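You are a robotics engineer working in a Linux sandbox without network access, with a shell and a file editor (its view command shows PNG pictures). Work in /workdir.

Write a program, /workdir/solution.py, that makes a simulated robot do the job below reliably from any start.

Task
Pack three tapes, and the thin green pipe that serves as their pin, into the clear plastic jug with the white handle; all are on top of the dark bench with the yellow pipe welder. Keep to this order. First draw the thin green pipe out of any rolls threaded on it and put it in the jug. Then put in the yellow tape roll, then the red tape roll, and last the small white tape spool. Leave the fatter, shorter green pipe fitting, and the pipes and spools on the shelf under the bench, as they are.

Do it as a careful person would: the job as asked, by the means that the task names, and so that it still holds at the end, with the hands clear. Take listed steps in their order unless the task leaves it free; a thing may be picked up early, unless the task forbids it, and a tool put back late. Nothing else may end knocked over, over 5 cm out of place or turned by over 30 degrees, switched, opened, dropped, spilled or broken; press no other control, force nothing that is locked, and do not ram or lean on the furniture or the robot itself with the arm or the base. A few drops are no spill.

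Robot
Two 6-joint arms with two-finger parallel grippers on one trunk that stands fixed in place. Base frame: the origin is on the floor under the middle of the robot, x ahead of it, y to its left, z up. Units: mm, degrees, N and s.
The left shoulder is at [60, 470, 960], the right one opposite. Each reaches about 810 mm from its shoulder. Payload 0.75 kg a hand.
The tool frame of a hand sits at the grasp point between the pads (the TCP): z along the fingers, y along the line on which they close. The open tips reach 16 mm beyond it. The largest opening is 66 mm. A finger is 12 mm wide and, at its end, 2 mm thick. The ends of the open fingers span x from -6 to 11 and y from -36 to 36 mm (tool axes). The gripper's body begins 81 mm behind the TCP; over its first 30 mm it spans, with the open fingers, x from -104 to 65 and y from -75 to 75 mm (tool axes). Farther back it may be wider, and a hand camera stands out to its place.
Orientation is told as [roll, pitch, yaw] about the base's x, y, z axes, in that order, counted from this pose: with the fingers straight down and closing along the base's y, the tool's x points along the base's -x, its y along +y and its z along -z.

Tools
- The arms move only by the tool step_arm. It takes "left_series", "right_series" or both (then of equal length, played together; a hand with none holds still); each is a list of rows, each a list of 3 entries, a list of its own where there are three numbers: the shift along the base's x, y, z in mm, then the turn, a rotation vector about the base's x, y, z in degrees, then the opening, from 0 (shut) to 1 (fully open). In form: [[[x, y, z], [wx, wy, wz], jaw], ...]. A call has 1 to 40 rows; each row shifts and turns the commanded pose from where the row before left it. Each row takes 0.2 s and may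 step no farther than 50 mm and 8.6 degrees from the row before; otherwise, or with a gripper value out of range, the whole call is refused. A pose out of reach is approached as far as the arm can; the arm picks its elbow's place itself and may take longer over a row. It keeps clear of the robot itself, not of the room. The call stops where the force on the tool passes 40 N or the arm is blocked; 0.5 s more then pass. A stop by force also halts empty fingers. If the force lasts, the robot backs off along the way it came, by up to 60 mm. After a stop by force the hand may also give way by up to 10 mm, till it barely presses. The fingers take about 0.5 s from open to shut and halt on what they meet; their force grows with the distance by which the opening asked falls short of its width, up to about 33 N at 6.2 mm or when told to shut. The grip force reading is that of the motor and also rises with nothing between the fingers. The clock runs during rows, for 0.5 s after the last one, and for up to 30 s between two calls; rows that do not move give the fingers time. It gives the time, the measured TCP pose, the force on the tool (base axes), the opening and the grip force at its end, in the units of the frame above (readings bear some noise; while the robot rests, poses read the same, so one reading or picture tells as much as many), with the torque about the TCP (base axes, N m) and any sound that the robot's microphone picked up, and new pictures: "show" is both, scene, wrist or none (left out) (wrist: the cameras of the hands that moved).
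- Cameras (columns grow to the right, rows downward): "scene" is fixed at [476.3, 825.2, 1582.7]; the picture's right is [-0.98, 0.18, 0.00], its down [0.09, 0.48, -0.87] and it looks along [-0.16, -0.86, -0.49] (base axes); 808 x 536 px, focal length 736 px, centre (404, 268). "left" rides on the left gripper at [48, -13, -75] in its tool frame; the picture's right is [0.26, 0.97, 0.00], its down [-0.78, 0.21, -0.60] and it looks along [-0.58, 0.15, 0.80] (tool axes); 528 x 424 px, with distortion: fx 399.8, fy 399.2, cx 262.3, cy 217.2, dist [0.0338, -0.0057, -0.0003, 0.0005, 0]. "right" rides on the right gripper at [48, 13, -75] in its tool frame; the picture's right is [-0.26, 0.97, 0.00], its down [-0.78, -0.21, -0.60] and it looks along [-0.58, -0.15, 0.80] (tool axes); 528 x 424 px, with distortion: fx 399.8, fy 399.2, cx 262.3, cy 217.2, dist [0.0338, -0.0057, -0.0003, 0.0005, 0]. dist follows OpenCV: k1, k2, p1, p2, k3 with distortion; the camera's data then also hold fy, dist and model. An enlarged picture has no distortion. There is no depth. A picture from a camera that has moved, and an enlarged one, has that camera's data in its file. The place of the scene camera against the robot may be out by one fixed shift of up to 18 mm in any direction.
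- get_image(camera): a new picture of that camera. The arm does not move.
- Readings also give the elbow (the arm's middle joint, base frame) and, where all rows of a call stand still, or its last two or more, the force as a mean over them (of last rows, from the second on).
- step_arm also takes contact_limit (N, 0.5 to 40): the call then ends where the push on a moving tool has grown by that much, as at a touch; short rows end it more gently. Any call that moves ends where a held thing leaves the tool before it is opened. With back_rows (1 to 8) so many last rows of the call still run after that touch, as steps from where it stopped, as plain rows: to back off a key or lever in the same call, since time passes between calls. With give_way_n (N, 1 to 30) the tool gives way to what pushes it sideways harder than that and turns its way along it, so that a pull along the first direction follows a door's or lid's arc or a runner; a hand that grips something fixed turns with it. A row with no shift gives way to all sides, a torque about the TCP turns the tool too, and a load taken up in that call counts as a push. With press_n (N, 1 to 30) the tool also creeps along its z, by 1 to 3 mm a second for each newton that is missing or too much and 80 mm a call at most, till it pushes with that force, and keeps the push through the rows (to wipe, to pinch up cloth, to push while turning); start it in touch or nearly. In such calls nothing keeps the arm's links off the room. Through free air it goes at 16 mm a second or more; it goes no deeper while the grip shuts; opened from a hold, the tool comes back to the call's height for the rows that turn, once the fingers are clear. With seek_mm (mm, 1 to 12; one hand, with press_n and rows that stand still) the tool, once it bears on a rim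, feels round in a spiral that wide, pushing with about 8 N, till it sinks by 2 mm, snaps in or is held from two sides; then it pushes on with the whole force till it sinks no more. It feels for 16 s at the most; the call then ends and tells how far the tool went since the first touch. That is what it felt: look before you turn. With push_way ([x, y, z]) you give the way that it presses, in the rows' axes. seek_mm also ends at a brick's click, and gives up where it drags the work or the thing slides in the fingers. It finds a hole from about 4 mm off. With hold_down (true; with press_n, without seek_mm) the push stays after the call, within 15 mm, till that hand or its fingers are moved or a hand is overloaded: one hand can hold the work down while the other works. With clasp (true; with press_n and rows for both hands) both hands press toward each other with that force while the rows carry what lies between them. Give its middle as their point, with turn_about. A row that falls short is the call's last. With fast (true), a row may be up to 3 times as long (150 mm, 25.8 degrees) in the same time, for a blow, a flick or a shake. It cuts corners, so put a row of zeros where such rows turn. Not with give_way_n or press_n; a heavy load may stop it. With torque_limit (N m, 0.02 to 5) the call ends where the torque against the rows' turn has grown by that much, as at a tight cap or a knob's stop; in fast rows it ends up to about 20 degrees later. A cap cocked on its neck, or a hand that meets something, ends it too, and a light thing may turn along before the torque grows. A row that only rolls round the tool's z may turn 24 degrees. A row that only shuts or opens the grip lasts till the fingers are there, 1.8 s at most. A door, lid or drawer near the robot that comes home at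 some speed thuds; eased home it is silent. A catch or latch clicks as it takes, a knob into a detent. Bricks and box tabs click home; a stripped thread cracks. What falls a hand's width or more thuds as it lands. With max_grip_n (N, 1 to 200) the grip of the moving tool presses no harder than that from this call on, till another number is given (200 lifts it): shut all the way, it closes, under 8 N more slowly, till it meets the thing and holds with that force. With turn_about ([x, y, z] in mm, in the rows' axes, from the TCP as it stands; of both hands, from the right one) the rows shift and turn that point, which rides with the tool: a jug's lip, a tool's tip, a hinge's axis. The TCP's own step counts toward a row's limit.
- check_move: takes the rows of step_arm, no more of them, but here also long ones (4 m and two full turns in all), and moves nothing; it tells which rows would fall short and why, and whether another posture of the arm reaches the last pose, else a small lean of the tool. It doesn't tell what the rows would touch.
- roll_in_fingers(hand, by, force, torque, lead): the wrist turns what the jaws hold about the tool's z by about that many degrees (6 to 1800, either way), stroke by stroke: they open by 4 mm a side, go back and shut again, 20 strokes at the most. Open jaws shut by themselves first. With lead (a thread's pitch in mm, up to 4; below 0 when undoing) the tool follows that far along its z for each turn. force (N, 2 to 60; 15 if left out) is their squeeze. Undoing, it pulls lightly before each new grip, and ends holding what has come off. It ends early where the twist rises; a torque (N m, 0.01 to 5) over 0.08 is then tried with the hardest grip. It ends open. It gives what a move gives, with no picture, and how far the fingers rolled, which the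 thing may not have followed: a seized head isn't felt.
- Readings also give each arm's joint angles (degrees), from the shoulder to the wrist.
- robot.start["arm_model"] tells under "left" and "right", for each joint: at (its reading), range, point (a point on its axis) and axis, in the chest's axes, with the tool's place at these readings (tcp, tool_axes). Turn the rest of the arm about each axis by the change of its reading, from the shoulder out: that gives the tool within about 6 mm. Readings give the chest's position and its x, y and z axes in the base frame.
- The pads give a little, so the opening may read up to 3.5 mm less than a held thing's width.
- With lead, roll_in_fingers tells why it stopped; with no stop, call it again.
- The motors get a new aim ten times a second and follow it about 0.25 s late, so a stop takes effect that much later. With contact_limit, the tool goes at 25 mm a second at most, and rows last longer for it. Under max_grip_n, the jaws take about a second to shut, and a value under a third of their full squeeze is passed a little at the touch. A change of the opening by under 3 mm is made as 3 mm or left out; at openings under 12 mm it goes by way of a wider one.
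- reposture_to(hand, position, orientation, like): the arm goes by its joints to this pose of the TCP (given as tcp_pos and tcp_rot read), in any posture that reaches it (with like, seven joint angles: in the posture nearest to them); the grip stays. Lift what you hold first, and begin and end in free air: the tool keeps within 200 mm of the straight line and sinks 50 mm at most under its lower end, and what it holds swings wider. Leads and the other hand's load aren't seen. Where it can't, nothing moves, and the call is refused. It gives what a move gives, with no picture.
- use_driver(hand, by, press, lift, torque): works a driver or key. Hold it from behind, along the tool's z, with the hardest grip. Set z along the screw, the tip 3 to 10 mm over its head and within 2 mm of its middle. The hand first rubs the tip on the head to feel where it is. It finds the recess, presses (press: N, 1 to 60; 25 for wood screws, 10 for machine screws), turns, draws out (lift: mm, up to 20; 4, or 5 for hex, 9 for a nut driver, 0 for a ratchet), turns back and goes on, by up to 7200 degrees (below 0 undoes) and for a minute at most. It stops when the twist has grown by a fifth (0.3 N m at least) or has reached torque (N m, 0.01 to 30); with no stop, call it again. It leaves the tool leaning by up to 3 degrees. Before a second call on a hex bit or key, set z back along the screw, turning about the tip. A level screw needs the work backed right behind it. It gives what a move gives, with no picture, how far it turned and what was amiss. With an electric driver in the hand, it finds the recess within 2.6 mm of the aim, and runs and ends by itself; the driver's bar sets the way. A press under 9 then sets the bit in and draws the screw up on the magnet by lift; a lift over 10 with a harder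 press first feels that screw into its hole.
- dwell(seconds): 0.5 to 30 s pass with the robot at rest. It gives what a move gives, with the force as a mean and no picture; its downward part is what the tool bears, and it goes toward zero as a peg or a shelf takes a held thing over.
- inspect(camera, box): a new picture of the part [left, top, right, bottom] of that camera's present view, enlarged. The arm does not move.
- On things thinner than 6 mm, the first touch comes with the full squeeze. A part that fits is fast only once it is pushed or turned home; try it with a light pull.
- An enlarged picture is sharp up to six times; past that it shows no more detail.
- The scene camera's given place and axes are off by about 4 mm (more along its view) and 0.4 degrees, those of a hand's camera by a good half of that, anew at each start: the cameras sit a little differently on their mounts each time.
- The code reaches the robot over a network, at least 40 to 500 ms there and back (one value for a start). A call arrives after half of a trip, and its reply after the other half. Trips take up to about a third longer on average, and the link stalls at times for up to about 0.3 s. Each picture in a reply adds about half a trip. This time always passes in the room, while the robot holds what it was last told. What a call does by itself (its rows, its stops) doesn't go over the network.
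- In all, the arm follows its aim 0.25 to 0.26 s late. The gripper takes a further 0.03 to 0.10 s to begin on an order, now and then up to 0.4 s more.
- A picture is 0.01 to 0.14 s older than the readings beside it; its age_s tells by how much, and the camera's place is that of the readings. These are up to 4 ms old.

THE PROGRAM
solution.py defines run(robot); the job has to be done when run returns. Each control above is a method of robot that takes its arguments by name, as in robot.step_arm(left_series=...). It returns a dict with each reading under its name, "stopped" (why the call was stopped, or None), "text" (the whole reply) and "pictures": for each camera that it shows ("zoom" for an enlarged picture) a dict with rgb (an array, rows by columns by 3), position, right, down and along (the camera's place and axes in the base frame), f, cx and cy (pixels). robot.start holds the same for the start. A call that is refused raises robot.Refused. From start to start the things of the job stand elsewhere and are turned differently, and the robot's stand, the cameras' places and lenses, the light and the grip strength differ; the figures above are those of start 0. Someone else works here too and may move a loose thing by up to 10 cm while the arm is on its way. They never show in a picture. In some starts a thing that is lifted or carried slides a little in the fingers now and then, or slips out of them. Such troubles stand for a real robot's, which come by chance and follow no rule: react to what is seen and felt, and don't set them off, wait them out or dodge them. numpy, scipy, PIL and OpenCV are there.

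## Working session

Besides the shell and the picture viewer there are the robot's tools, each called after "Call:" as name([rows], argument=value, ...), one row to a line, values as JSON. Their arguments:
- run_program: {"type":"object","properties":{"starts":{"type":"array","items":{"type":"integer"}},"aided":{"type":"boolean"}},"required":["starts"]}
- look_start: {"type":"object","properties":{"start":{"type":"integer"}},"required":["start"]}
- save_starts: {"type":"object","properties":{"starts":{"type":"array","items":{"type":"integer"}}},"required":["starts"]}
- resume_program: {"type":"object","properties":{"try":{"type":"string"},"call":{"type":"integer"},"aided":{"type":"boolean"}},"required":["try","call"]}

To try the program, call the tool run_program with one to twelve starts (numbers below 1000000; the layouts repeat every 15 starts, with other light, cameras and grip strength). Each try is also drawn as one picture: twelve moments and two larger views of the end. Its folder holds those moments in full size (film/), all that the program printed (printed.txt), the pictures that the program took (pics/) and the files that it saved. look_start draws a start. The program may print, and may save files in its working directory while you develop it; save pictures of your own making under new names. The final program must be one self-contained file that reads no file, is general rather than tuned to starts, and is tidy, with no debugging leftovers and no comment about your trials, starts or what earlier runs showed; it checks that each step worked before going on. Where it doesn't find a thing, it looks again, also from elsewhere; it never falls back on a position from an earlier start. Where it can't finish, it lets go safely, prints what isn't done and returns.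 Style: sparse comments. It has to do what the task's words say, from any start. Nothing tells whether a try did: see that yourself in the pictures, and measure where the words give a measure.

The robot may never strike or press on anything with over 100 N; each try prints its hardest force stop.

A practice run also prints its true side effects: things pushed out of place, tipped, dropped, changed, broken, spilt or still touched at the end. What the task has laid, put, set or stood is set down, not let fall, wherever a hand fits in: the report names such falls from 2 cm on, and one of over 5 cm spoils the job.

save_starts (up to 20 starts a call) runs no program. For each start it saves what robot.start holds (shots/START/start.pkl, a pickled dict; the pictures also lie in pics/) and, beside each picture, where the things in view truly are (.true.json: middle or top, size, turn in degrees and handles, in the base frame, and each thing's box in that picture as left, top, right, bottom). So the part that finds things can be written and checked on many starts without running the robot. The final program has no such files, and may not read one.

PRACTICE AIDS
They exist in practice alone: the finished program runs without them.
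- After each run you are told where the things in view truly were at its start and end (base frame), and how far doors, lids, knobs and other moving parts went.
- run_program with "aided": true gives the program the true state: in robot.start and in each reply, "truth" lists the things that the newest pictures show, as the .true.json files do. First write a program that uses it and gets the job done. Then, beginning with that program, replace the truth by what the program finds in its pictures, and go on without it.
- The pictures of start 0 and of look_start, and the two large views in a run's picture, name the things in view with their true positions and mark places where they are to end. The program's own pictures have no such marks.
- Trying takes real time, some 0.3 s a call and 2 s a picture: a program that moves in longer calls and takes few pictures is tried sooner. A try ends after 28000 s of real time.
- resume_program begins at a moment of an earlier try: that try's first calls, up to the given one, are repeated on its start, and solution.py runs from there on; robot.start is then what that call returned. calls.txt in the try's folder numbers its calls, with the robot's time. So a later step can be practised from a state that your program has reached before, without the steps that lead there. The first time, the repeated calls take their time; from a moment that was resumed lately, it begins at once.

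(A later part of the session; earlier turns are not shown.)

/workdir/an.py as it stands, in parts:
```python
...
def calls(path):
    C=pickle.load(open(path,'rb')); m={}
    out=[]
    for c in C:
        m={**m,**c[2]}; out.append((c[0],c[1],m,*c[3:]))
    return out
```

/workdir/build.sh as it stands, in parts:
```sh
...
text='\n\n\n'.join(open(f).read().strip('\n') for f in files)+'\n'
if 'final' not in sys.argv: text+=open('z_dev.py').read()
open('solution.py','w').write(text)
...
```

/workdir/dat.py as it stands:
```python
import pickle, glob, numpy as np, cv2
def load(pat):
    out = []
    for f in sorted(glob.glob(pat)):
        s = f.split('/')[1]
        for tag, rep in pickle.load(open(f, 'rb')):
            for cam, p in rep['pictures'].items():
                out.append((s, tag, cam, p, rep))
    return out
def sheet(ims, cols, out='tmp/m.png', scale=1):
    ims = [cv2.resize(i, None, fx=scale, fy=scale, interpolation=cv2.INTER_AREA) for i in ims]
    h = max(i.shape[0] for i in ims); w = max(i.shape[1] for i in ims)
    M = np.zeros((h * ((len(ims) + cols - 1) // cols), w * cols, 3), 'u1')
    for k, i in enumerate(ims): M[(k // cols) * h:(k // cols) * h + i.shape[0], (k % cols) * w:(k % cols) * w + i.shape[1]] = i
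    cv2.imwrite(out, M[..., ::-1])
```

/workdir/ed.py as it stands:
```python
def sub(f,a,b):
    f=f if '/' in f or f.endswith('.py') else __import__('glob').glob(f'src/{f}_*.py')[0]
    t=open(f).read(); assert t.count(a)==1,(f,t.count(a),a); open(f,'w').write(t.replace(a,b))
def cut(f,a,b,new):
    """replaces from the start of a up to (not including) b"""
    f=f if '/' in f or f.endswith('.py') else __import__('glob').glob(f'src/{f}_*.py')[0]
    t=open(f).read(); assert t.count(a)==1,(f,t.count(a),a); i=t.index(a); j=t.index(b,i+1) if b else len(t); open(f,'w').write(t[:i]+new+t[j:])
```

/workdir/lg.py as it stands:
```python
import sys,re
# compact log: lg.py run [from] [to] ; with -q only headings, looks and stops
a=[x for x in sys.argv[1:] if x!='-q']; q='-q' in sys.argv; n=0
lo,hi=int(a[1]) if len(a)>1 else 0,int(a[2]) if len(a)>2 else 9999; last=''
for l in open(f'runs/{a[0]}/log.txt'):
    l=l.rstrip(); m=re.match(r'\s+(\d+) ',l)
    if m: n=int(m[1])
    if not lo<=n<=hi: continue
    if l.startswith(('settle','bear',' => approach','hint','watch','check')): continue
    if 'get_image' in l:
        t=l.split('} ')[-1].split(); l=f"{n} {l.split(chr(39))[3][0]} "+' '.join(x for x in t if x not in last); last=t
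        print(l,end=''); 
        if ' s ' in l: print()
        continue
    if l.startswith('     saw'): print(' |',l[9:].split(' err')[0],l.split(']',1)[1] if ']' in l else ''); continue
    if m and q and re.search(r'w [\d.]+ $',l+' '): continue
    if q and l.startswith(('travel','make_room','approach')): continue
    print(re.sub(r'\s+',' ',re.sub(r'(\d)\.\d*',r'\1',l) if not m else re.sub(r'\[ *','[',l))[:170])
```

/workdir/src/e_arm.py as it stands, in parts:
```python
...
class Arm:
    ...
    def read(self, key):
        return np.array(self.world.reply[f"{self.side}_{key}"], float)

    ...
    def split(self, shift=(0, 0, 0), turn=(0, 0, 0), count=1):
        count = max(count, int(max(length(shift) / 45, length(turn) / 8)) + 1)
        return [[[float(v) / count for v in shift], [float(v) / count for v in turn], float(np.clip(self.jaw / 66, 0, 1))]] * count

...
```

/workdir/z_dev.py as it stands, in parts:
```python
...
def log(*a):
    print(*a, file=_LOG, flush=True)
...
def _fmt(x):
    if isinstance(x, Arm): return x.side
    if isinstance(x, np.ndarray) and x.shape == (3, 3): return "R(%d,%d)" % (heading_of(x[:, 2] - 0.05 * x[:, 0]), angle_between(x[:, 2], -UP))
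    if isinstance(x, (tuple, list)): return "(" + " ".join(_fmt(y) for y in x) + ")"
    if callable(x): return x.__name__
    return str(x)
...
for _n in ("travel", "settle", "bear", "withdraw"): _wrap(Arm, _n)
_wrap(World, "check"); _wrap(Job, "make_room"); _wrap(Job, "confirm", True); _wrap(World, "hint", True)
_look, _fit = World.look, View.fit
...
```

```bash
cd /workdir && cat > pl.py <<'P'
import sys,pickle,re,numpy as np
np.set_printoptions(precision=1,suppress=True,linewidth=200)
# the pulls of a run: pl.py run [which]
run=sys.argv[1]; C=pickle.load(open(f'runs/{run}/calls.pkl','rb')); L=open(f'runs/{run}/log.txt').read().split('\n')
SH={'left':np.array([60,470,960]),'right':np.array([60,-470,960])}; n=0; starts=[]
for l in L:
    m=re.match(r'\s+(\d+) ',l)
    if m: n=int(m[1])
    if l.startswith('pull'): starts.append((n,l))
for i,(n,l) in enumerate(starts):
    if len(sys.argv)>2 and str(i) not in sys.argv[2:]: continue
    print(l); holder=l.split()[2]
    ks=[k for k in range(n,0,-1) if holder+'_series' in C[k][1]][:2][::-1]+list(range(n+1,n+16))
    for k in ks:
        tool,o,r=C[k][:3]
        if tool!='step_arm': break
        s='left' if 'left_series' in o else 'right'; p=np.array(r[s+'_tcp_pos']); u=(p-SH[s])*[1,1,0]; d=np.linalg.norm(u); u/=d; B=np.array([u,[-u[1],u[0],0],[0,0,1]])
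        rows=o[s+'_series']
        print('  ' if s==holder else ' '*40,k,s[0],'cmd',B@np.sum([x[0] for x in rows],0),B@np.sum([x[1] for x in rows],0),'at',B@(p-SH[s]),'F',(B@r[s+'_wrist_force']).round(),'M',(B@r[s+'_moment']).round(1),*(['q',np.array(r[s+'_joint angles'])[[1,3,4,5]]] if s==holder else []),'STOP' if r['stopped'] else '')
        if r['stopped']: break
P
python3 pl.py 015_start35 0 1 5 | sed 's/\[ */[/g; s/\(\S\)  */\1 /g' | grep -v "^ \{30\}"; python3 pl.py 015_start34 0 | sed 's/\[ */[/g; s/\(\S\)  */\1 /g'; python3 pl.py 015_start31 0 | sed 's/\[ */[/g; s/\(\S\)  */\1 /g'
```

```text
pull right left ([431.4 -176.2 929.3] R(-52,58))
   45 l cmd [-0.8 -0.7 -1.8] [0.1 0.4 0.1] at [750.9 -0. -30.6] F [6. -1. 4.] M [-0. 0.3 0.1] q [56.8 42. -26.6 23.7] 
   46 l cmd [-6. 0.6 -32.2] [0.1 3.4 0.1] at [750.4 -0. -31.1] F [21. -3. 13.] M [0. 0.1 0.1] q [56.8 42. -26.6 23.9] 
   59 l cmd [-1.9 -2.3 -21. ] [0.1 1.8 -0.1] at [750.3 0. -31. ] F [-23. 3. 18.] M [-0. -0.4 -0.1] q [56.8 42.1 -26.4 23.7] 
   62 l cmd [-3.1 3.2 -18.4] [0.1 1.9 0.4] at [750.7 0. -31. ] F [-14. 1. 24.] M [-0. -0.6 -0.2] q [56.8 42. -26.9 23.8] 
   65 l cmd [-2.7 0.1 -16.8] [0.1 1.7 0.1] at [751.6 0. -30.7] F [13. -1. 1.] M [-0.1 0.3 0.1] q [57.2 41.3 -26.6 24.1] STOP
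pull right left ([430.6 -169.9 926.7] R(-37,66))
   96 l cmd [7.8 5.8 -6.4] [0.3 0. 0.2] at [745.9 -0. -28.9] F [-21. 2. 6.] M [-0. 0.1 0.4] q [57.1 46.5 -70.9 27.5] 
   97 l cmd [-5.5 0.7 -30.9] [0.3 3.1 0.1] at [746.2 0. -29.4] F [12. -2. 12.] M [0. -0.1 0.2] q [57.2 46.5 -70.8 27.5] 
   110 l cmd [-2.2 -2.6 -20.8] [-0. 1.8 -0. ] at [745.9 0. -29.4] F [3. -0. 18.] M [-0.2 -0.2 0.1] q [57.1 46.8 -71.4 27.2] 
   113 l cmd [-1.5 -1.5 -12.9] [-0.1 1.2 0.1] at [745.7 0. -28.9] F [-22. 5. 24.] M [-0.1 -0.5 -0.6] q [57.1 46.4 -70.2 27.6] 
   116 l cmd [-2.9 6.8 -17.1] [0.1 1.6 0.8] at [745.9 0. -29. ] F [-2. -1. 28.] M [-0.3 -0.3 0. ] q [57.2 46.3 -70.2 27.7] 
   119 l cmd [-1.4 -2.4 -11.4] [0. 1. -0.2] at [746.3 0. -29.3] F [-0. 0. 0.] M [-0. -0.2 -0.3] q [57.3 46.1 -70.1 27.7] STOP
pull right left ([433.3 -149.3 926.3] R(-30,66))
   309 l cmd [9.4 3. -6.1] [-0.2 -0.4 -0.2] at [728.9 -0. -26.8] F [-25. 3. 4.] M [0.2 0.1 0.3] q [55. 50.6 -76.5 34.4] 
   310 l cmd [-5.6 0.8 -29.5] [0.3 3. 0.1] at [728.9 -0. -27.3] F [16. -2. 11.] M [-0. -0.1 0.3] q [55. 50.7 -77.1 34.4] 
   324 l cmd [-2.6 -0.2 -20.6] [-0. 1.9 0.1] at [728.9 0. -27.1] F [6. -0. 18.] M [-0.2 -0.3 -0.2] q [55. 50.8 -77.1 34.4] 
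   327 l cmd [-1. -1.2 -11.7] [-0.1 1.1 -0.1] at [729.2 0. -27. ] F [-22. 3. 23.] M [-0.1 -0.4 -0.6] q [55. 50.4 -75.8 34.3] 
   330 l cmd [-3.1 5.9 -16.3] [0.1 1.5 0.8] at [729.1 0. -27.2] F [-27. 5. 28.] M [-0.2 -0.5 -0.6] q [55.2 50.1 -75.5 34.4] 
   338 l cmd [13.4 -2.4 77.7] [-0.4 -7.6 -0.8] at [731. 0. -26.9] F [-23. 3. 4.] M [0.1 0. 0.3] q [55.5 49.4 -75.2 34.4] 
pull left right ([425.5 142.5 927.9] R(30,66))
   64 r cmd [-4.9 5.6 -12.6] [-0.3 1.5 0.4] at [711.7 0. -35.4] F [8. 1. 7.] M [0. -0.2 0.2] q [52.5 54.2 -70.5 37.3] 
   65 r cmd [-2.9 -0.4 -19.2] [-0.1 1.8 -0.1] at [711. -0. -35.5] F [5. 1. 14.] M [0.1 -0.3 0.1] q [52.5 54.2 -70.2 37.4] 
   77 r cmd [-2.1 0.3 -18.8] [-0.1 1.7 0. ] at [710.7 -0. -35.7] F [-6. -1. 22.] M [-0. -0.1 -0.4] q [52.4 54.2 -70. 37.5] 
                                         78 l cmd [7.5 1.2 33.3] [0.8 -4.4 0. ] at [500. 0. 5.7] F [-19. -5. -19.] M [-0.1 -0.1 0.3] 
                                         79 l cmd [-4.3 -3.6 1.5] [-0.5 0.4 -0.6] at [499.5 -0. 6.3] F [4. 1. -14.] M [0.4 -0.2 0.2] 
   80 r cmd [-1.4 0.3 -12.1] [-0. 1. -0.] at [711. 0. -35.6] F [-15. -2. 25.] M [-0.1 -0.2 -0.3] q [52.5 54.2 -70.2 37.4] 
                                         81 l cmd [0.9 0.2 5.6] [-0.2 -0.7 0.3] at [499.4 0. 6.7] F [-2. -1. -17.] M [0.3 -0.2 0.1] 
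                                         82 l cmd [-0.3 -0.4 4.5] [-0.3 -0.4 0.2] at [499.3 0. 7.7] F [3. 1. -16.] M [0.3 0.1 -0.1] 
   83 r cmd [-2.9 -4.2 -15.2] [-0.1 1.5 -0.6] at [711.3 0. -35.4] F [-8. -0. 30.] M [-0.1 -0.2 -0.3] q [52.6 54.1 -70.3 37.3] 
                                         84 l cmd [1.4 1. 6. ] [-0. -0.8 0.3] at [499.6 -0. 9.1] F [2. -1. -19.] M [0.4 -0.1 0.1] 
                                         85 l cmd [0.5 -0.6 5.3] [-0. -0.6 0. ] at [499.8 -0. 9.7] F [2. 1. -22.] M [0.4 -0.1 0.1] 
   86 r cmd [-2. 0.6 -11.3] [0. 1. -0.1] at [712.5 -0. -35.1] F [5. 1. 1.] M [0.1 0. -0. ] q [52.9 53.3 -69.9 37.8] STOP
pull right left ([381.4 -130.3 929.8] R(-22,66))
   18 l cmd [5.9 4.3 -6.4] [-0.1 0. 0.4] at [687.5 -0. -32.8] F [-24. 5. 2.] M [-0.1 -0.1 -0.4] q [50.8 57.6 -73.5 46.1] 
   19 l cmd [-6.4 1.1 -26.1] [0.4 2.9 0.1] at [687.8 -0. -33.7] F [3. -1. 12.] M [-0.1 -0.1 -0.1] q [51. 57.3 -73.7 46.3] 
   31 l cmd [-3. 0.5 -17.8] [-0.1 1.7 0.1] at [687.3 -0. -33.8] F [-7. 2. 18.] M [-0. -0.5 -0.5] q [51. 57.7 -74.6 46.3] 
                                         32 r cmd [7.5 -1.3 30.3] [-0.9 -4.3 -0. ] at [470.2 -0. 1.5] F [-10. 2. -15.] M [0.1 -0.1 -0.2] 
                                         33 r cmd [-2.9 1.4 2.6] [0.3 0. 0.2] at [470.4 0. 2. ] F [18. -2. -9.] M [-0.2 -0. -0.1] 
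   34 l cmd [-2.4 1.8 -12.3] [-0.2 1.2 0.3] at [687.5 -0. -33.9] F [9. -3. 24.] M [0. -0.2 0.5] q [51. 57.6 -74.5 46.3] 
                                         35 r cmd [2.9 -2.2 6.9] [0.1 -1.2 -0.5] at [470.7 -0. 3.2] F [5. -0. -14.] M [0. 0.3 0.1] 
                                         36 r cmd [0.1 0.1 5.1] [0. -0.6 -0.1] at [470.5 0. 5. ] F [5. -0. -16.] M [-0. 0.3 0.1] 
   37 l cmd [-1. -3.8 -9.3] [-0.3 0.8 -0.4] at [687.5 -0. -34. ] F [11. -3. 26.] M [0.1 -0.3 0.4] q [51. 57.7 -74.5 46.3] 
                                         38 r cmd [1.3 -1.4 6.1] [-0. -0.7 -0.3] at [472.8 0. 19. ] F [3. -0. -9.] M [-0.2 0.1 0.1] 
                                         39 r cmd [-1.6 0.6 4.8] [-0.1 0.3 0.1] at [473.9 -0. 32.4] F [4. 0. -8.] M [-0.2 -0.4 -0.2] 
                                         40 r cmd [-5. 0.8 2. ] [0.5 6.3 0.5] at [469.2 -0. 51.9] F [-16. 4. -4.] M [0. -0.5 -0.3] 
                                         41 r cmd [-3.8 2.9 42.6] [-0.4 -1.9 -0. ] at [469.4 -0. 77.9] F [1. -0. -9.] M [0. -0.4 -0.2] 
                                         42 r cmd [-3.6 -62.8 -0.9] [0.3 2. -0.3] at [455.9 -0. 95.2] F [-17. 5. -6.] M [0. -0.4 -0.3] 
   43 l cmd [12.6 2.3 64.4] [0.2 -6.6 0. ] at [690.2 -0. -32.8] F [-14. 2. 5.] M [-0. 0.1 0.1] q [51.4 56.3 -72.7 46.2] 
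   44 l cmd [0.4 -0.1 48.7] [-0.4 -2. 0. ] at [690.8 0. -20.4] F [-0. -0. -9.] M [-0. -0.2 -0.4] q [50.5 55. -70. 46.7] 
   45 l cmd [-0.8 -0.4 12.9] [0. -0.9 0.2] at [690. -0. -5.8] F [2. -0. -8.] M [-0.1 -0.1 -0.4] q [49.4 54.8 -69.7 47.3] 
```

```bash
cd /workdir && python3 pl.py 015_start32 0 | sed 's/\[ */[/g; s/\(\S\)  */\1 /g' | cut -c1-150; python3 lg.py 015_start44 6 72 | cut -c1-170 | grep -v "^travel\|^make_room"
```

```text
pull right left ([433. -144.5 926.5] R(-37,66))
   19 l cmd [-0.5 0. -3. ] [0. 0.4 0. ] at [715.9 -0. -27.1] F [-18. 3. 6.] M [0.1 -0. 0. ] q [48.9 60.6 -76.2 25.5] 
   20 l cmd [-6.6 0.8 -29.2] [0.2 3. 0.1] at [715.6 -0. -27.7] F [15. -2. 12.] M [-0. -0.2 0.4] q [48.8 60.6 -75.6 25.4] 
   31 l cmd [-1.7 -4.4 -18.9] [0. 1.6 -0.2] at [715.2 -0. -27.6] F [-8. 2. 21.] M [-0.2 -0.3 -0. ] q [48.7 61. -76.2 25.3] 
                                         32 r cmd [7.1 -1.2 32.9] [-0.8 -4.4 -0. ] at [498.5 -0. 3.4] F [-12. 2. -17.] M [0.2 0.2 -0. ] 
                                         33 r cmd [-2.3 1.5 2.8] [0.2 0. 0.3] at [498.6 0. 3.8] F [2. 1. -15.] M [-0.2 -0.2 -0.2] 
   34 l cmd [-2.3 -0.3 -15. ] [-0. 1.4 0.2] at [715.6 -0. -27.8] F [-10. 2. 25.] M [-0.2 -0.4 -0.4] q [48.8 60.9 -76.3 25.2] 
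                                         35 r cmd [-0.4 0.7 4.3] [0.2 -0.3 -0.1] at [498.1 -0. 5.1] F [7. -1. -14.] M [-0. 0.3 0.2] 
                                         36 r cmd [1.9 -1.3 5.9] [0.1 -0.8 -0.4] at [498.9 -0. 7. ] F [-5. 1. -20.] M [-0.2 -0.1 -0.2] 
   37 l cmd [-2.1 1.8 -14.1] [-0. 1.3 0.4] at [715.8 0. -27.9] F [-19. 2. 30.] M [0.2 -0.3 0.2] q [48.8 60.7 -75.8 25.3] 
                                         38 r cmd [-0.8 0.1 4.4] [0.1 -0.4 -0.1] at [499.1 0. 9.2] F [14. -3. -16.] M [-0.2 0.4 0.2] 
                                         39 r cmd [2.7 -2.6 7.1] [-0.1 -1.1 -0.5] at [503. -0. 34.1] F [-1. 0. -5.] M [-0. 0.4 0.3] 
                                         40 r cmd [-4.5 -0.6 2.5] [0.2 5.8 0.6] at [499.3 -0. 56.9] F [-19. 4. -6.] M [-0. -0.4 -0.2] 
                                         41 r cmd [-5. 1.2 41.9] [-0.6 -0.9 -0.2] at [499.1 -0. 71.5] F [10. -3. 6.] M [-0.1 0.4 0.2] STOP
 6 l 8.8 1 [-2. -0.1 27.5] -> [304.4 197.4 1118.3] [-0.2 -24.6 -48.1] F [1. -0. -7.] w 65.9
7 l P488,-140,915/0 J467,50,935/0 T490,-140,904/0 T490,-140,885/0 W488,-140,868/0 | y489,-145,901/0* p488,-145,911/0 w488,-145,864/0 j467,19,931/0 lost f b857 
team
 => team (right 8)
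better_places 8
 => better_places ([[ 460 -186 911]
 [ 460 -166 911]
 [ 460 -146 911]
 [ 460 -126 911]
 [ 475 -166 911]
 [ 475 -186 911]
 [ 475 -146 911]
 [ 460 -106 911]] [6 6 6 6 7 7 7 8 ])
move_stack [[ 460 -186 911]
 [ 460 -166 911]
 [ 460 -146 911]
 [ 460 -126 911]
 [ 475 -166 911]
 [ 475 -186 911]
 [ 475 -146 911]
 [ 460 -106 911]] [6 6 6 6 7 7 7 8 ]
 8 l 18.9 4 [41.6 -23.4 -2.6] -> [340.6 174.3 1127.3] [2.5 -12.8 -47.8] F [-11. 9. -12.] w 65.9
pick right pipe <lambda>
approach right (pipe) <lambda> ()
 9 r 21.7 9 [104.4 87.9 -84.5] -> [424.8 -180. 1037.2] [1.7 -34.4 27.7] F [-12. -8. -5.] w 38.1
10 l  | j467,19,931/0 y490,-145,901/0 p488,-145,912/0 lost f b857 
 11 r 23.3 3 [40.7 20.4 -28.6] -> [466.4 -158.3 1009.8] [2. -34.9 27.3] F [-13. -10. -3.] w 38.1
12 l  | j467,19,931/0 y489,-145,902/0 p488,-145,912/0 lost f b857 
13 r  | y491,-144,902/0 p490,-144,912/0 lost f b857 
 14 r 25.4 3 [14.9 3.9 -24.7] -> [482.4 -156.7 984.9] [1.9 -34.8 27.3] F [-10. -7. -0.] w 38.1
15 r  | y491,-144,902/0 p490,-143,912/0 lost f b857 
 16 r 27.1 3 [5. 5.5 -11. ] -> [486.8 -152.6 972.6] [2.4 -34.2 26.5] F [-13. -9. -1.] w 38.1
 17 r 28.1 2 [5.1 3.8 -8.5] -> [491.6 -148.4 963.9] [2.5 -34.1 26.5] F [-13. -9. -0.] w 38.1
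 18 r 29.3 2 [0. 0. 0.] -> [492.8 -148.1 964.2] [2.6 -34.4 26.4] F [-8. -5. 1.] w 18.6
 19 r 30.3 2 [-0.6 -0.5 37. ] -> [493.3 -147.7 976.1] [2.7 -33.8 26.5] F [-0. 1. -11.] w 18.6
 20 r 31.1 1 [-0.8 -0.3 6.1] -> [494.9 -148.8 985.4] [2.5 -34.7 25.8] F [7. 4. -5.] w 18.6
set_down right [[ 460 -186 911]
 [ 460 -166 911]
 [ 460 -146 911]
 [ 460 -126 911]
 [ 475 -166 911]
 [ 475 -186 911]
 [ 475 -146 911]
 [ 460 -106 911]] [6 6 6 6 7 7 7 8 ]
21 r P492,-142,937/2 T494,-142,926/1 T494,-141,907/1 W492,-141,890/1 | p496,-145,934/2* y495,-145,924/1 lost f b857  p[26.  -2.5 43.3]/33 y[32.8 -2.4 51. ]/35 r[44.8 -2.1
 22 r 32.8 3 [-40.3 -42. -10. ] -> [454.5 -186.9 985.2] [0.1 -32.9 35.2] F [14. 12. -0.] w 18.6
23 r P451,-184,936/2 T453,-184,926/2 T452,-185,907/2 W450,-185,889/2 | p456,-186,933/0* y454,-187,924/2 lost f b857  p[26.8 -2.7 44.2]/33 y[33.3 -2.5 50.7]/35 r[44.8 -2.1
 24 r 34.1 1 [4.6 0.4 -29.8] -> [457.6 -189.1 975.1] [0.2 -32.8 35.4] F [1. 2. 7.] w 18.6
 25 r 35.2 2 [-0.5 4.2 -12.8] -> [459.8 -185.9 964.5] [0.2 -33.2 35.2] F [2. 0. 8.] w 18.6
 26 r 36.0 1 [-0.9 -1.1 -2.2] -> [459.4 -185.4 964.1] [-0.3 -33.2 35.2] F [-5. -4. 5.] w 18.6
let_go right 40
 27 r 37.2 2 [0. 0. 0.] -> [459. -185.7 959.1] [-0.3 -32.4 35.1] F [-1. -3. 3.] w 40.5
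 28 r 38.8 5 [3.9 2.8 70.2] -> [460.5 -184.3 1004.7] [-0.4 -33. 35.5] F [0. 1. -9.] w 40.5
29 r P457,-183,915/1 T458,-183,904/0 T458,-183,885/0 W456,-183,868/0 | p461,-184,911/0 lost f b857 
team
 => team (right 3)
draw_pipe right left
 30 r 42.5 11 [-137.5 -39. 115.2] -> [329.6 -219.3 1128.2] [1.8 -14.5 40.9] F [2. 0. -8.] w 65.6
 31 r 43.3 1 [-8.3 -1.4 -12.4] -> [321.5 -220. 1121.1] [1.8 -13. 41.7] F [12. 10. 9.] w 65.6
approach left (yellow pipe) fork_choices
 32 l 47.8 18 [32.7 -266.2 -74.4] -> [374.3 -89.4 1047. ] [8.2 -63.8 -51.2] F [-7. 16. 0.] w 45.9
 33 l 48.6 1 [11.7 -12.8 -5. ] -> [385.6 -101.3 1040.8] [6.8 -65.1 -49.7] F [-6. 16. 1.] w 45.9
34 r  | y459,-187,902/0 p461,-184,911/0 r459,-187,884/2* w458,-186,865/2* lost f b857 
 35 l 50.3 3 [27.5 -24.8 -48.1] -> [415.2 -127.4 994. ] [6.1 -64.8 -49.6] F [-8. 16. 2.] w 45.9
 36 l 51.3 2 [14.8 -11.2 -37.1] -> [429.3 -138.3 954.9] [6.4 -64.4 -50.1] F [-9. 18. 4.] w 45.9
 37 l 52.1 1 [2.5 -7.1 4.3] -> [433.9 -144.6 958.2] [7. -66.1 -50.6] F [-7. 18. 4.] w 45.9
38 r  | y459,-187,902/0 p461,-184,911/0 r459,-187,883/0 w458,-186,865/2* lost f b857 
39 l  | y460,-188,902/0 p460,-187,913/0 lost f b858 
 40 l 54.7 4 [-0.4 -31.3 -10.4] -> [433.7 -176.8 947.7] [6.5 -67. -51.7] F [-9. 23. 5.] w 45.9
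 41 l 55.7 1 [6.5 5. 25.7] -> [437.4 -175.6 951.7] [7.6 -66.7 -52.3] F [-2. 4. -4.] w 45.9
 42 l 56.5 1 [-1.8 4.6 -14.3] -> [436.7 -171.3 939.9] [7.4 -65.8 -51.6] F [9. -22. -5.] w 45.9
43 l  | y461,-188,902/0 p460,-187,913/0 lost f b858 
 44 l 58.3 3 [9.2 -12.3 -17.8] -> [444.5 -182.1 939.3] [7.7 -66.9 -52.2] F [-9. 24. 5.] w 45.9
 45 l 59.3 2 [6.4 -5.1 -8.1] -> [450.2 -188.1 933.1] [8.1 -66.4 -52.4] F [-10. 27. 5.] w 45.9
 46 l 60.3 1 [-0.3 3.5 -12. ] -> [452.5 -186.4 932.5] [8. -66.4 -52.4] F [-0. -1. 5.] w 45.9
 47 l 61.5 2 [-0.8 2.3 -22.8] -> [451.5 -186. 932.4] [7.8 -66. -52.3] F [1. -3. 10.] w 45.9
pick right pipe pull_choices (arm)
approach right (pipe) pull_choices (arm)
SETBACK in approach the right hand finds no pose that is free and within reach
SETBACK in pick the right hand finds no pose that is free and within reach
SETBACK in draw_pipe the right hand finds no pose that is free and within reach
recover True
 48 l 63.0 3 [-0.2 -1.9 22.7] -> [451.9 -184. 932.7] [7.7 -66.2 -51.9] F [9. -23. 4.] w 45.9
 49 l 64.0 2 [0. 0. 0.] -> [451.7 -183.8 932.8] [7.8 -66.1 -51.9] F [8. -21. 5.] w 45.9
withdraw left
 50 l 65.8 6 [-30.3 24.9 72.2] -> [423.9 -161. 968.9] [8.1 -65. -52.5] F [10. -24. -5.] w 45.9
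find jug
 51 l 67.2 3 [-26.6 20. 52. ] -> [397.6 -142.4 1022.9] [8.5 -65.4 -52.8] F [10. -22. -4.] w 65.9
 52 l 70.0 11 [-20. 152.3 106.2] -> [375.4 6.6 1136.9] [13. -53.3 -46.4] F [-0. -1. -8.] w 65.9
 53 l 72.6 10 [-44.5 156.5 -1.7] -> [334.4 165.5 1145.6] [3.3 -14.9 -47.9] F [-1. -2. -8.] w 65.9
 54 l 73.6 2 [2.6 11.2 -18.3] -> [335.7 175.7 1133.8] [3.6 -12.4 -47.3] F [12. -14. 8.] w 65.9
55 l P457,-183,915/0 T457,-182,904/0 | j468,22,932/1 lost f b858 
find yellow
 56 r 75.6 4 [20.2 -55.1 6.4] -> [335. -275.5 1136.9] [1.7 -3.4 33.2] F [-11. -7. -11.] w 65.6
 57 r 76.4 1 [-12. -9. 3.2] -> [329.4 -281.7 1133.7] [1.5 -2.6 32.9] F [12. 8. 11.] w 65.6
58 r  | y460,-188,902/0 p460,-187,913/0 r461,-189,884/0 w459,-188,865/0 f523,-306,948/0* lost  b858 
find pipe
 59 r 78.3 3 [-31.6 -17.4 -20.2] -> [295.9 -301. 1115. ] [1.5 -13.4 33.6] F [9. 6. 8.] w 65.6
60 r  | y460,-188,902/0 p460,-187,913/0 r461,-189,884/0 w459,-188,866/0 f527,-306,940/13* lost  b858 
team
 => team (right 3)
draw_pipe right left
 61 r 80.8 5 [31.3 89. 4.1] -> [322. -216.3 1123.4] [1.9 -13.5 41.5] F [-8. -9. -8.] w 65.6
approach left (yellow pipe) fork_choices
 62 l 85.4 18 [65.1 -272.7 -49.7] -> [395.3 -88.5 1083.5] [10.1 -63.8 -58.8] F [-9. 18. -2.] w 45.9
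 63 l 86.6 3 [18.9 -25.6 -44.1] -> [415.1 -114. 1040.5] [9.1 -65.1 -58.2] F [-8. 17. 1.] w 45.9
64 r  | y460,-188,902/0 p460,-187,913/0 r461,-189,884/0 w459,-188,866/0 f528,-306,939/13* lost  b858 
 65 l 87.9 1 [4.5 -7.9 -20. ] -> [419.6 -121.6 1021.5] [9.6 -64.6 -58.6] F [-8. 18. 2.] w 45.9
66 r  | y460,-188,902/0 p460,-187,913/0 r461,-189,884/0 w459,-188,866/0 f527,-305,941/12* lost  b858 
 67 l 89.2 1 [4.7 -7.1 -21. ] -> [424.1 -128.7 1000. ] [8.9 -64.7 -58.6] F [-6. 15. 3.] w 45.9
 68 l 90.0 1 [4.4 -6.2 -20.1] -> [425.9 -136.6 994.5] [11.1 -65.7 -62. ] F [-10. 14. 9.] w 45.9
 69 l 91.0 1 [5.9 -3.7 -35.9] -> [426.8 -148. 993.2] [17.3 -66.6 -69.5] F [-12. 12. 21.] w 45.9
 70 l 92.6 4 [-4.2 -0.2 -43. ] -> [419.7 -155.5 991.4] [17. -66.9 -70.5] F [-1. 4. 0.] w 45.9 stopped in row 4 (left hand): the force on the tool passed its limit at 40 N
SETBACK in settle the left arm was stopped: stopped in row 4 (left hand): the force on the tool passed its limit at 40 N (the readings are from after the stop); the comma
SETBACK in travel the left arm was stopped: stopped in row 4 (left hand): the force on the tool passed its limit at 40 N (the readings are from after the stop); the comma
SETBACK in approach the left arm was stopped: stopped in row 4 (left hand): the force on the tool passed its limit at 40 N (the readings are from after the stop); the com
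SETBACK in draw_pipe the left arm was stopped: stopped in row 4 (left hand): the force on the tool passed its limit at 40 N (the readings are from after the stop); the co
recover True
 71 l 93.6 2 [0. 0. 0.] -> [419.7 -155.5 991.4] [16.7 -66.9 -70.1] F [-0. 4. -1.] w 45.9
withdraw left
 72 l 95.6 7 [-16. 19.1 63.1] -> [406. -140.3 1039.6] [15.6 -66.4 -69.3] F [9. -21. -4.] w 45.9
find jug
```

```bash
cd /workdir && sed -i 's/^_wrap(World, "check")/np.set_printoptions(threshold=9, edgeitems=1)\n_wrap(World, "check")/' z_dev.py && sed -i 's/np.set_printoptions(threshold=9, edgeitems=1)/pass/' z_dev.py && python3 - <<'P'
from ed import *
sub('z_dev.py','''    if isinstance(x, (tuple, list))''','''    if isinstance(x, np.ndarray) and x.ndim == 2: return str(x[:1]) + ".."
    if isinstance(x, (tuple, list))''')
P
python3 lg.py 015_start44 226 245 | cut -c1-200 | grep -v "^travel\|^make_room\|^ \[" | head -40; python3 lg.py 015_start40 0 62 -q | cut -c1-170 | grep -v "SETBACK in \(pick\|draw\|travel\|appr\)"
```

```text
226 r P471,-183,929/15 J469,46,935/0 T462,-176,904/0 T466,-179,885/0 W464,-179,868/0 | y465,-178,904/0 p475,-185,929/14* r469,-182,885/0 w468,-182,867/0 f535,-302,935/10* lost  b859 
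find pipe
 227 r 296.8 3 [-22.8 -22.6 -6.9] -> [307.4 -294.5 1134.2] [1.7 -13.1 32.4] F [10. 8. 9.] w 65.9
228 r  | y466,-178,904/0 p475,-185,929/14* r469,-181,885/0 w468,-181,867/0 f535,-302,935/11* lost  b859 
move_stack [[ 476 -184 929]
 229 l 300.8 7 [-71. -72.9 -15.9] -> [301.5 133. 1130. ] [4.8 -12.1 -33. ] F [-1. 2. 2.] w 65.9
 230 l 301.6 1 [1.7 8.4 21.3] -> [304.8 134.8 1134.9] [4.1 -13.5 -31.6] F [6. -12. 5.] w 65.9
pick right pipe <lambda>
approach right (pipe) <lambda> ()
 231 r 305.3 11 [150.6 81.1 -102.5] -> [452. -221.9 1030.6] [16.2 -25.1 21.3] F [-13. -7. -4.] w 38.1
 232 r 306.1 1 [11.4 10.6 -5.2] -> [463.7 -210. 1025. ] [16.1 -25.5 21.8] F [-13. -8. -3.] w 38.1
233 l  | j469,20,934/0 lost  b859 
234 r  | p476,-185,928/14* lost  b859 
 235 r 308.4 3 [11.8 9. -23.3] -> [475.4 -201.5 1003.5] [16.7 -25.6 21.2] F [-13. -8. -2.] w 38.1
236 r  | p476,-185,928/15* lost  b859 
 237 r 310.2 3 [4.9 5.6 -13.3] -> [481. -195.9 989.4] [16.7 -25.6 21.1] F [-12. -8. -2.] w 38.1
 238 r 311.2 2 [2.8 4.4 -8.6] -> [484.1 -190.6 978.9] [16.7 -25.2 21.5] F [-14. -8. -2.] w 38.1
 239 r 312.0 1 [-0.9 -1.3 19.7] -> [484.3 -189.9 979.7] [16.8 -25.2 21.5] F [-0. 0. -8.] w 38.1
 240 r 313.2 2 [0. 0. 0.] -> [484.7 -190.1 980.8] [16.8 -25.2 21.6] F [-2. 1. -2.] w 18.4
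 241 r 314.2 2 [-0.4 -0.2 18. ] -> [484.9 -190. 997.8] [16.9 -25.1 21.4] F [2. 1. -9.] w 18.4
set_down right [[ 476 -184 929]
242 r P471,-182,948/14 | p476,-184,945/14* lost  b859  p[28.1 -0.6 43.1]/35 y[44.9  4.2 63.6]/29 r[51.5 -4.5 79.4]/30
SETBACK in set_down the right hand finds no pose that is free and within reach
SETBACK in move_stack the right hand finds no pose that is free and within reach
recover True
set_down right [[ 491 -184 995]
243 r  | p476,-184,945/14* lost  b859  p[28.1 -0.5 42.7]/35 y[44.9  4.2 63.6]/29 r[51.5 -4.5 79.4]/30
SETBACK in set_down the right hand finds no pose that is free and within reach
recover True
set_down right [[ 491 -184 995]
244 r  | p476,-184,946/14* lost  b859  p[28.  -0.2 42.4]/36 y[44.9  4.2 63.6]/29 r[51.5 -4.5 79.4]/30
SETBACK in set_down the right hand finds no pose that is free and within reach
recover True
set_down right [[ 491 -184 995]
245 r P472,-182,949/14 | p476,-184,946/15* lost  b859  p[27.8 -0.1 42.3]/36 y[44.9  4.2 63.6]/29 r[51.5 -4.5 79.4]/30
SETBACK in set_down the right hand finds no pose that is free and within reach
recover True
set_down right [[ 491 -184 995]
find yellow
1 s P338,-140,915/0 J319,196,935/0 T340,-140,904/0 T340,-140,885/0 W338,-140,868/0
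 => hint [ 345 -129 912 ]
3 r  | y331,-144,901/0* p335,-138,905/0 r331,-144,882/0* w330,-143,864/0* f382,-302,930/0* lost j b851 
pack pipe
find jug
4 s 
 => hint [681 -68 952]
7 r  | lost j b851 
10 r  | y332,-143,900/0* p334,-139,906/0 r332,-143,882/0* w330,-143,865/0* f382,-301,931/0* lost j b852 
13 l  | j593,324,912/4* lost j b852 
15 l  | lost j b852 
17 l  | j659,558,902/4* lost j b852 
20 r  | f380,-302,930/0* lost j b852 
23 l  | y332,-141,901/0 p331,-141,911/0 f381,-300,930/0* lost j b856 
26 l  | lost j b856 
30 r  | j435,632,919/1* lost j b856 
SETBACK in watch the right hand finds no pose that is free and within reach
31 r  | j440,644,917/1* lost j b856 
SETBACK in watch the right hand finds no pose that is free and within reach
32 r  | j442,653,914/1* lost j b856 
35 r  | y333,-141,901/0 r333,-141,883/0 w331,-141,865/0 f382,-300,930/0* lost j b857 
38 l  | y333,-141,901/0 r333,-141,883/0 w331,-141,865/0 lost j b857 
41 l  | j312,173,932/0 lost  b857 
team
 => team (right 3)
draw_pipe right left
45 r  | y333,-141,902/0 p332,-140,912/0 lost j b857 
SETBACK in check the jug one has been moved
recover True
find jug
49 l  | j315,173,932/0 lost  b857 
find yellow
51 r  | y333,-141,902/0 p332,-140,912/0 r333,-141,883/0 w332,-141,865/0 f382,-300,930/0* lost  b857 
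find pipe
52 r  | y333,-141,902/0 p332,-140,912/0 r333,-141,883/0 w332,-141,865/0 f382,-300,930/0* lost  b857 
team
 => team (right 3)
draw_pipe right left
56 r  | y333,-141,902/0 p333,-140,912/0 lost  b857 
59 r  | y333,-141,902/0 p333,-140,912/0 lost j b857 
SETBACK in check the jug one has been moved
recover True
withdraw left
find jug
```

```bash
cd /workdir && PRED=1 python3 rv.py 015_start40 13 26 41 45 59 216 | grep -v "^   \(pipe\|fitting\|yellow\|red\|white\)" | cut -c1-150 | awk '/^   jug/{c++; if(c>2)next} !/^   jug/{c=0} {print}'; ls runs/015_start40/pics | head -6
```

```text
13 left {'jug': (array([430., 100., 892.]), 230)}
   jug [593.4 324.9 912.8] tilt 4 match 0.49 shown 0.48
   jug [399.6 310.9 909.9] tilt 5 match 0.45 shown 0.62
seen ['jug'] lost {'jug'}
26 left {'jug': (array([430. , 300. , 896.3]), 230)}
   jug [392.4 359.  934.5] tilt 1 match 0.30 shown 1.00
   jug [261.1 387.3 926.1] tilt 1 match 0.38 shown 0.70
seen [] lost {'jug'}
41 left {'jug': (array([430. , 100. , 896.8]), 230)}
   jug [311.5 173.5 936.4] tilt 1 match 0.76 shown 0.84
   jug [308.9 173.9 936.7] tilt 1 match 0.64 shown 0.84
seen ['jug'] lost set()
45 right {}
   jug [320.5 171.7 937.2] tilt 5 match 0.34 shown 0.55
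   jug [311.  175.8 932.6] tilt 3 match 0.43 shown 0.53
seen ['yellow', 'pipe'] lost {'jug'}
59 right {}
   jug [321.  199.2 930.1] tilt 5 match 0.41 shown 0.62
   jug [319.5 185.3 921.8] tilt 5 match 0.37 shown 0.62
seen ['yellow', 'pipe'] lost {'jug'}
216 left {}
   jug [336.1 160.2 932.1] tilt 3 match 0.26 shown 0.26
   jug [316.  176.6 935.2] tilt 1 match 0.54 shown 0.14
seen ['white'] lost set()
000_left.json
000_left.png
000_right.json
000_right.png
000_scene.json
000_scene.png
```

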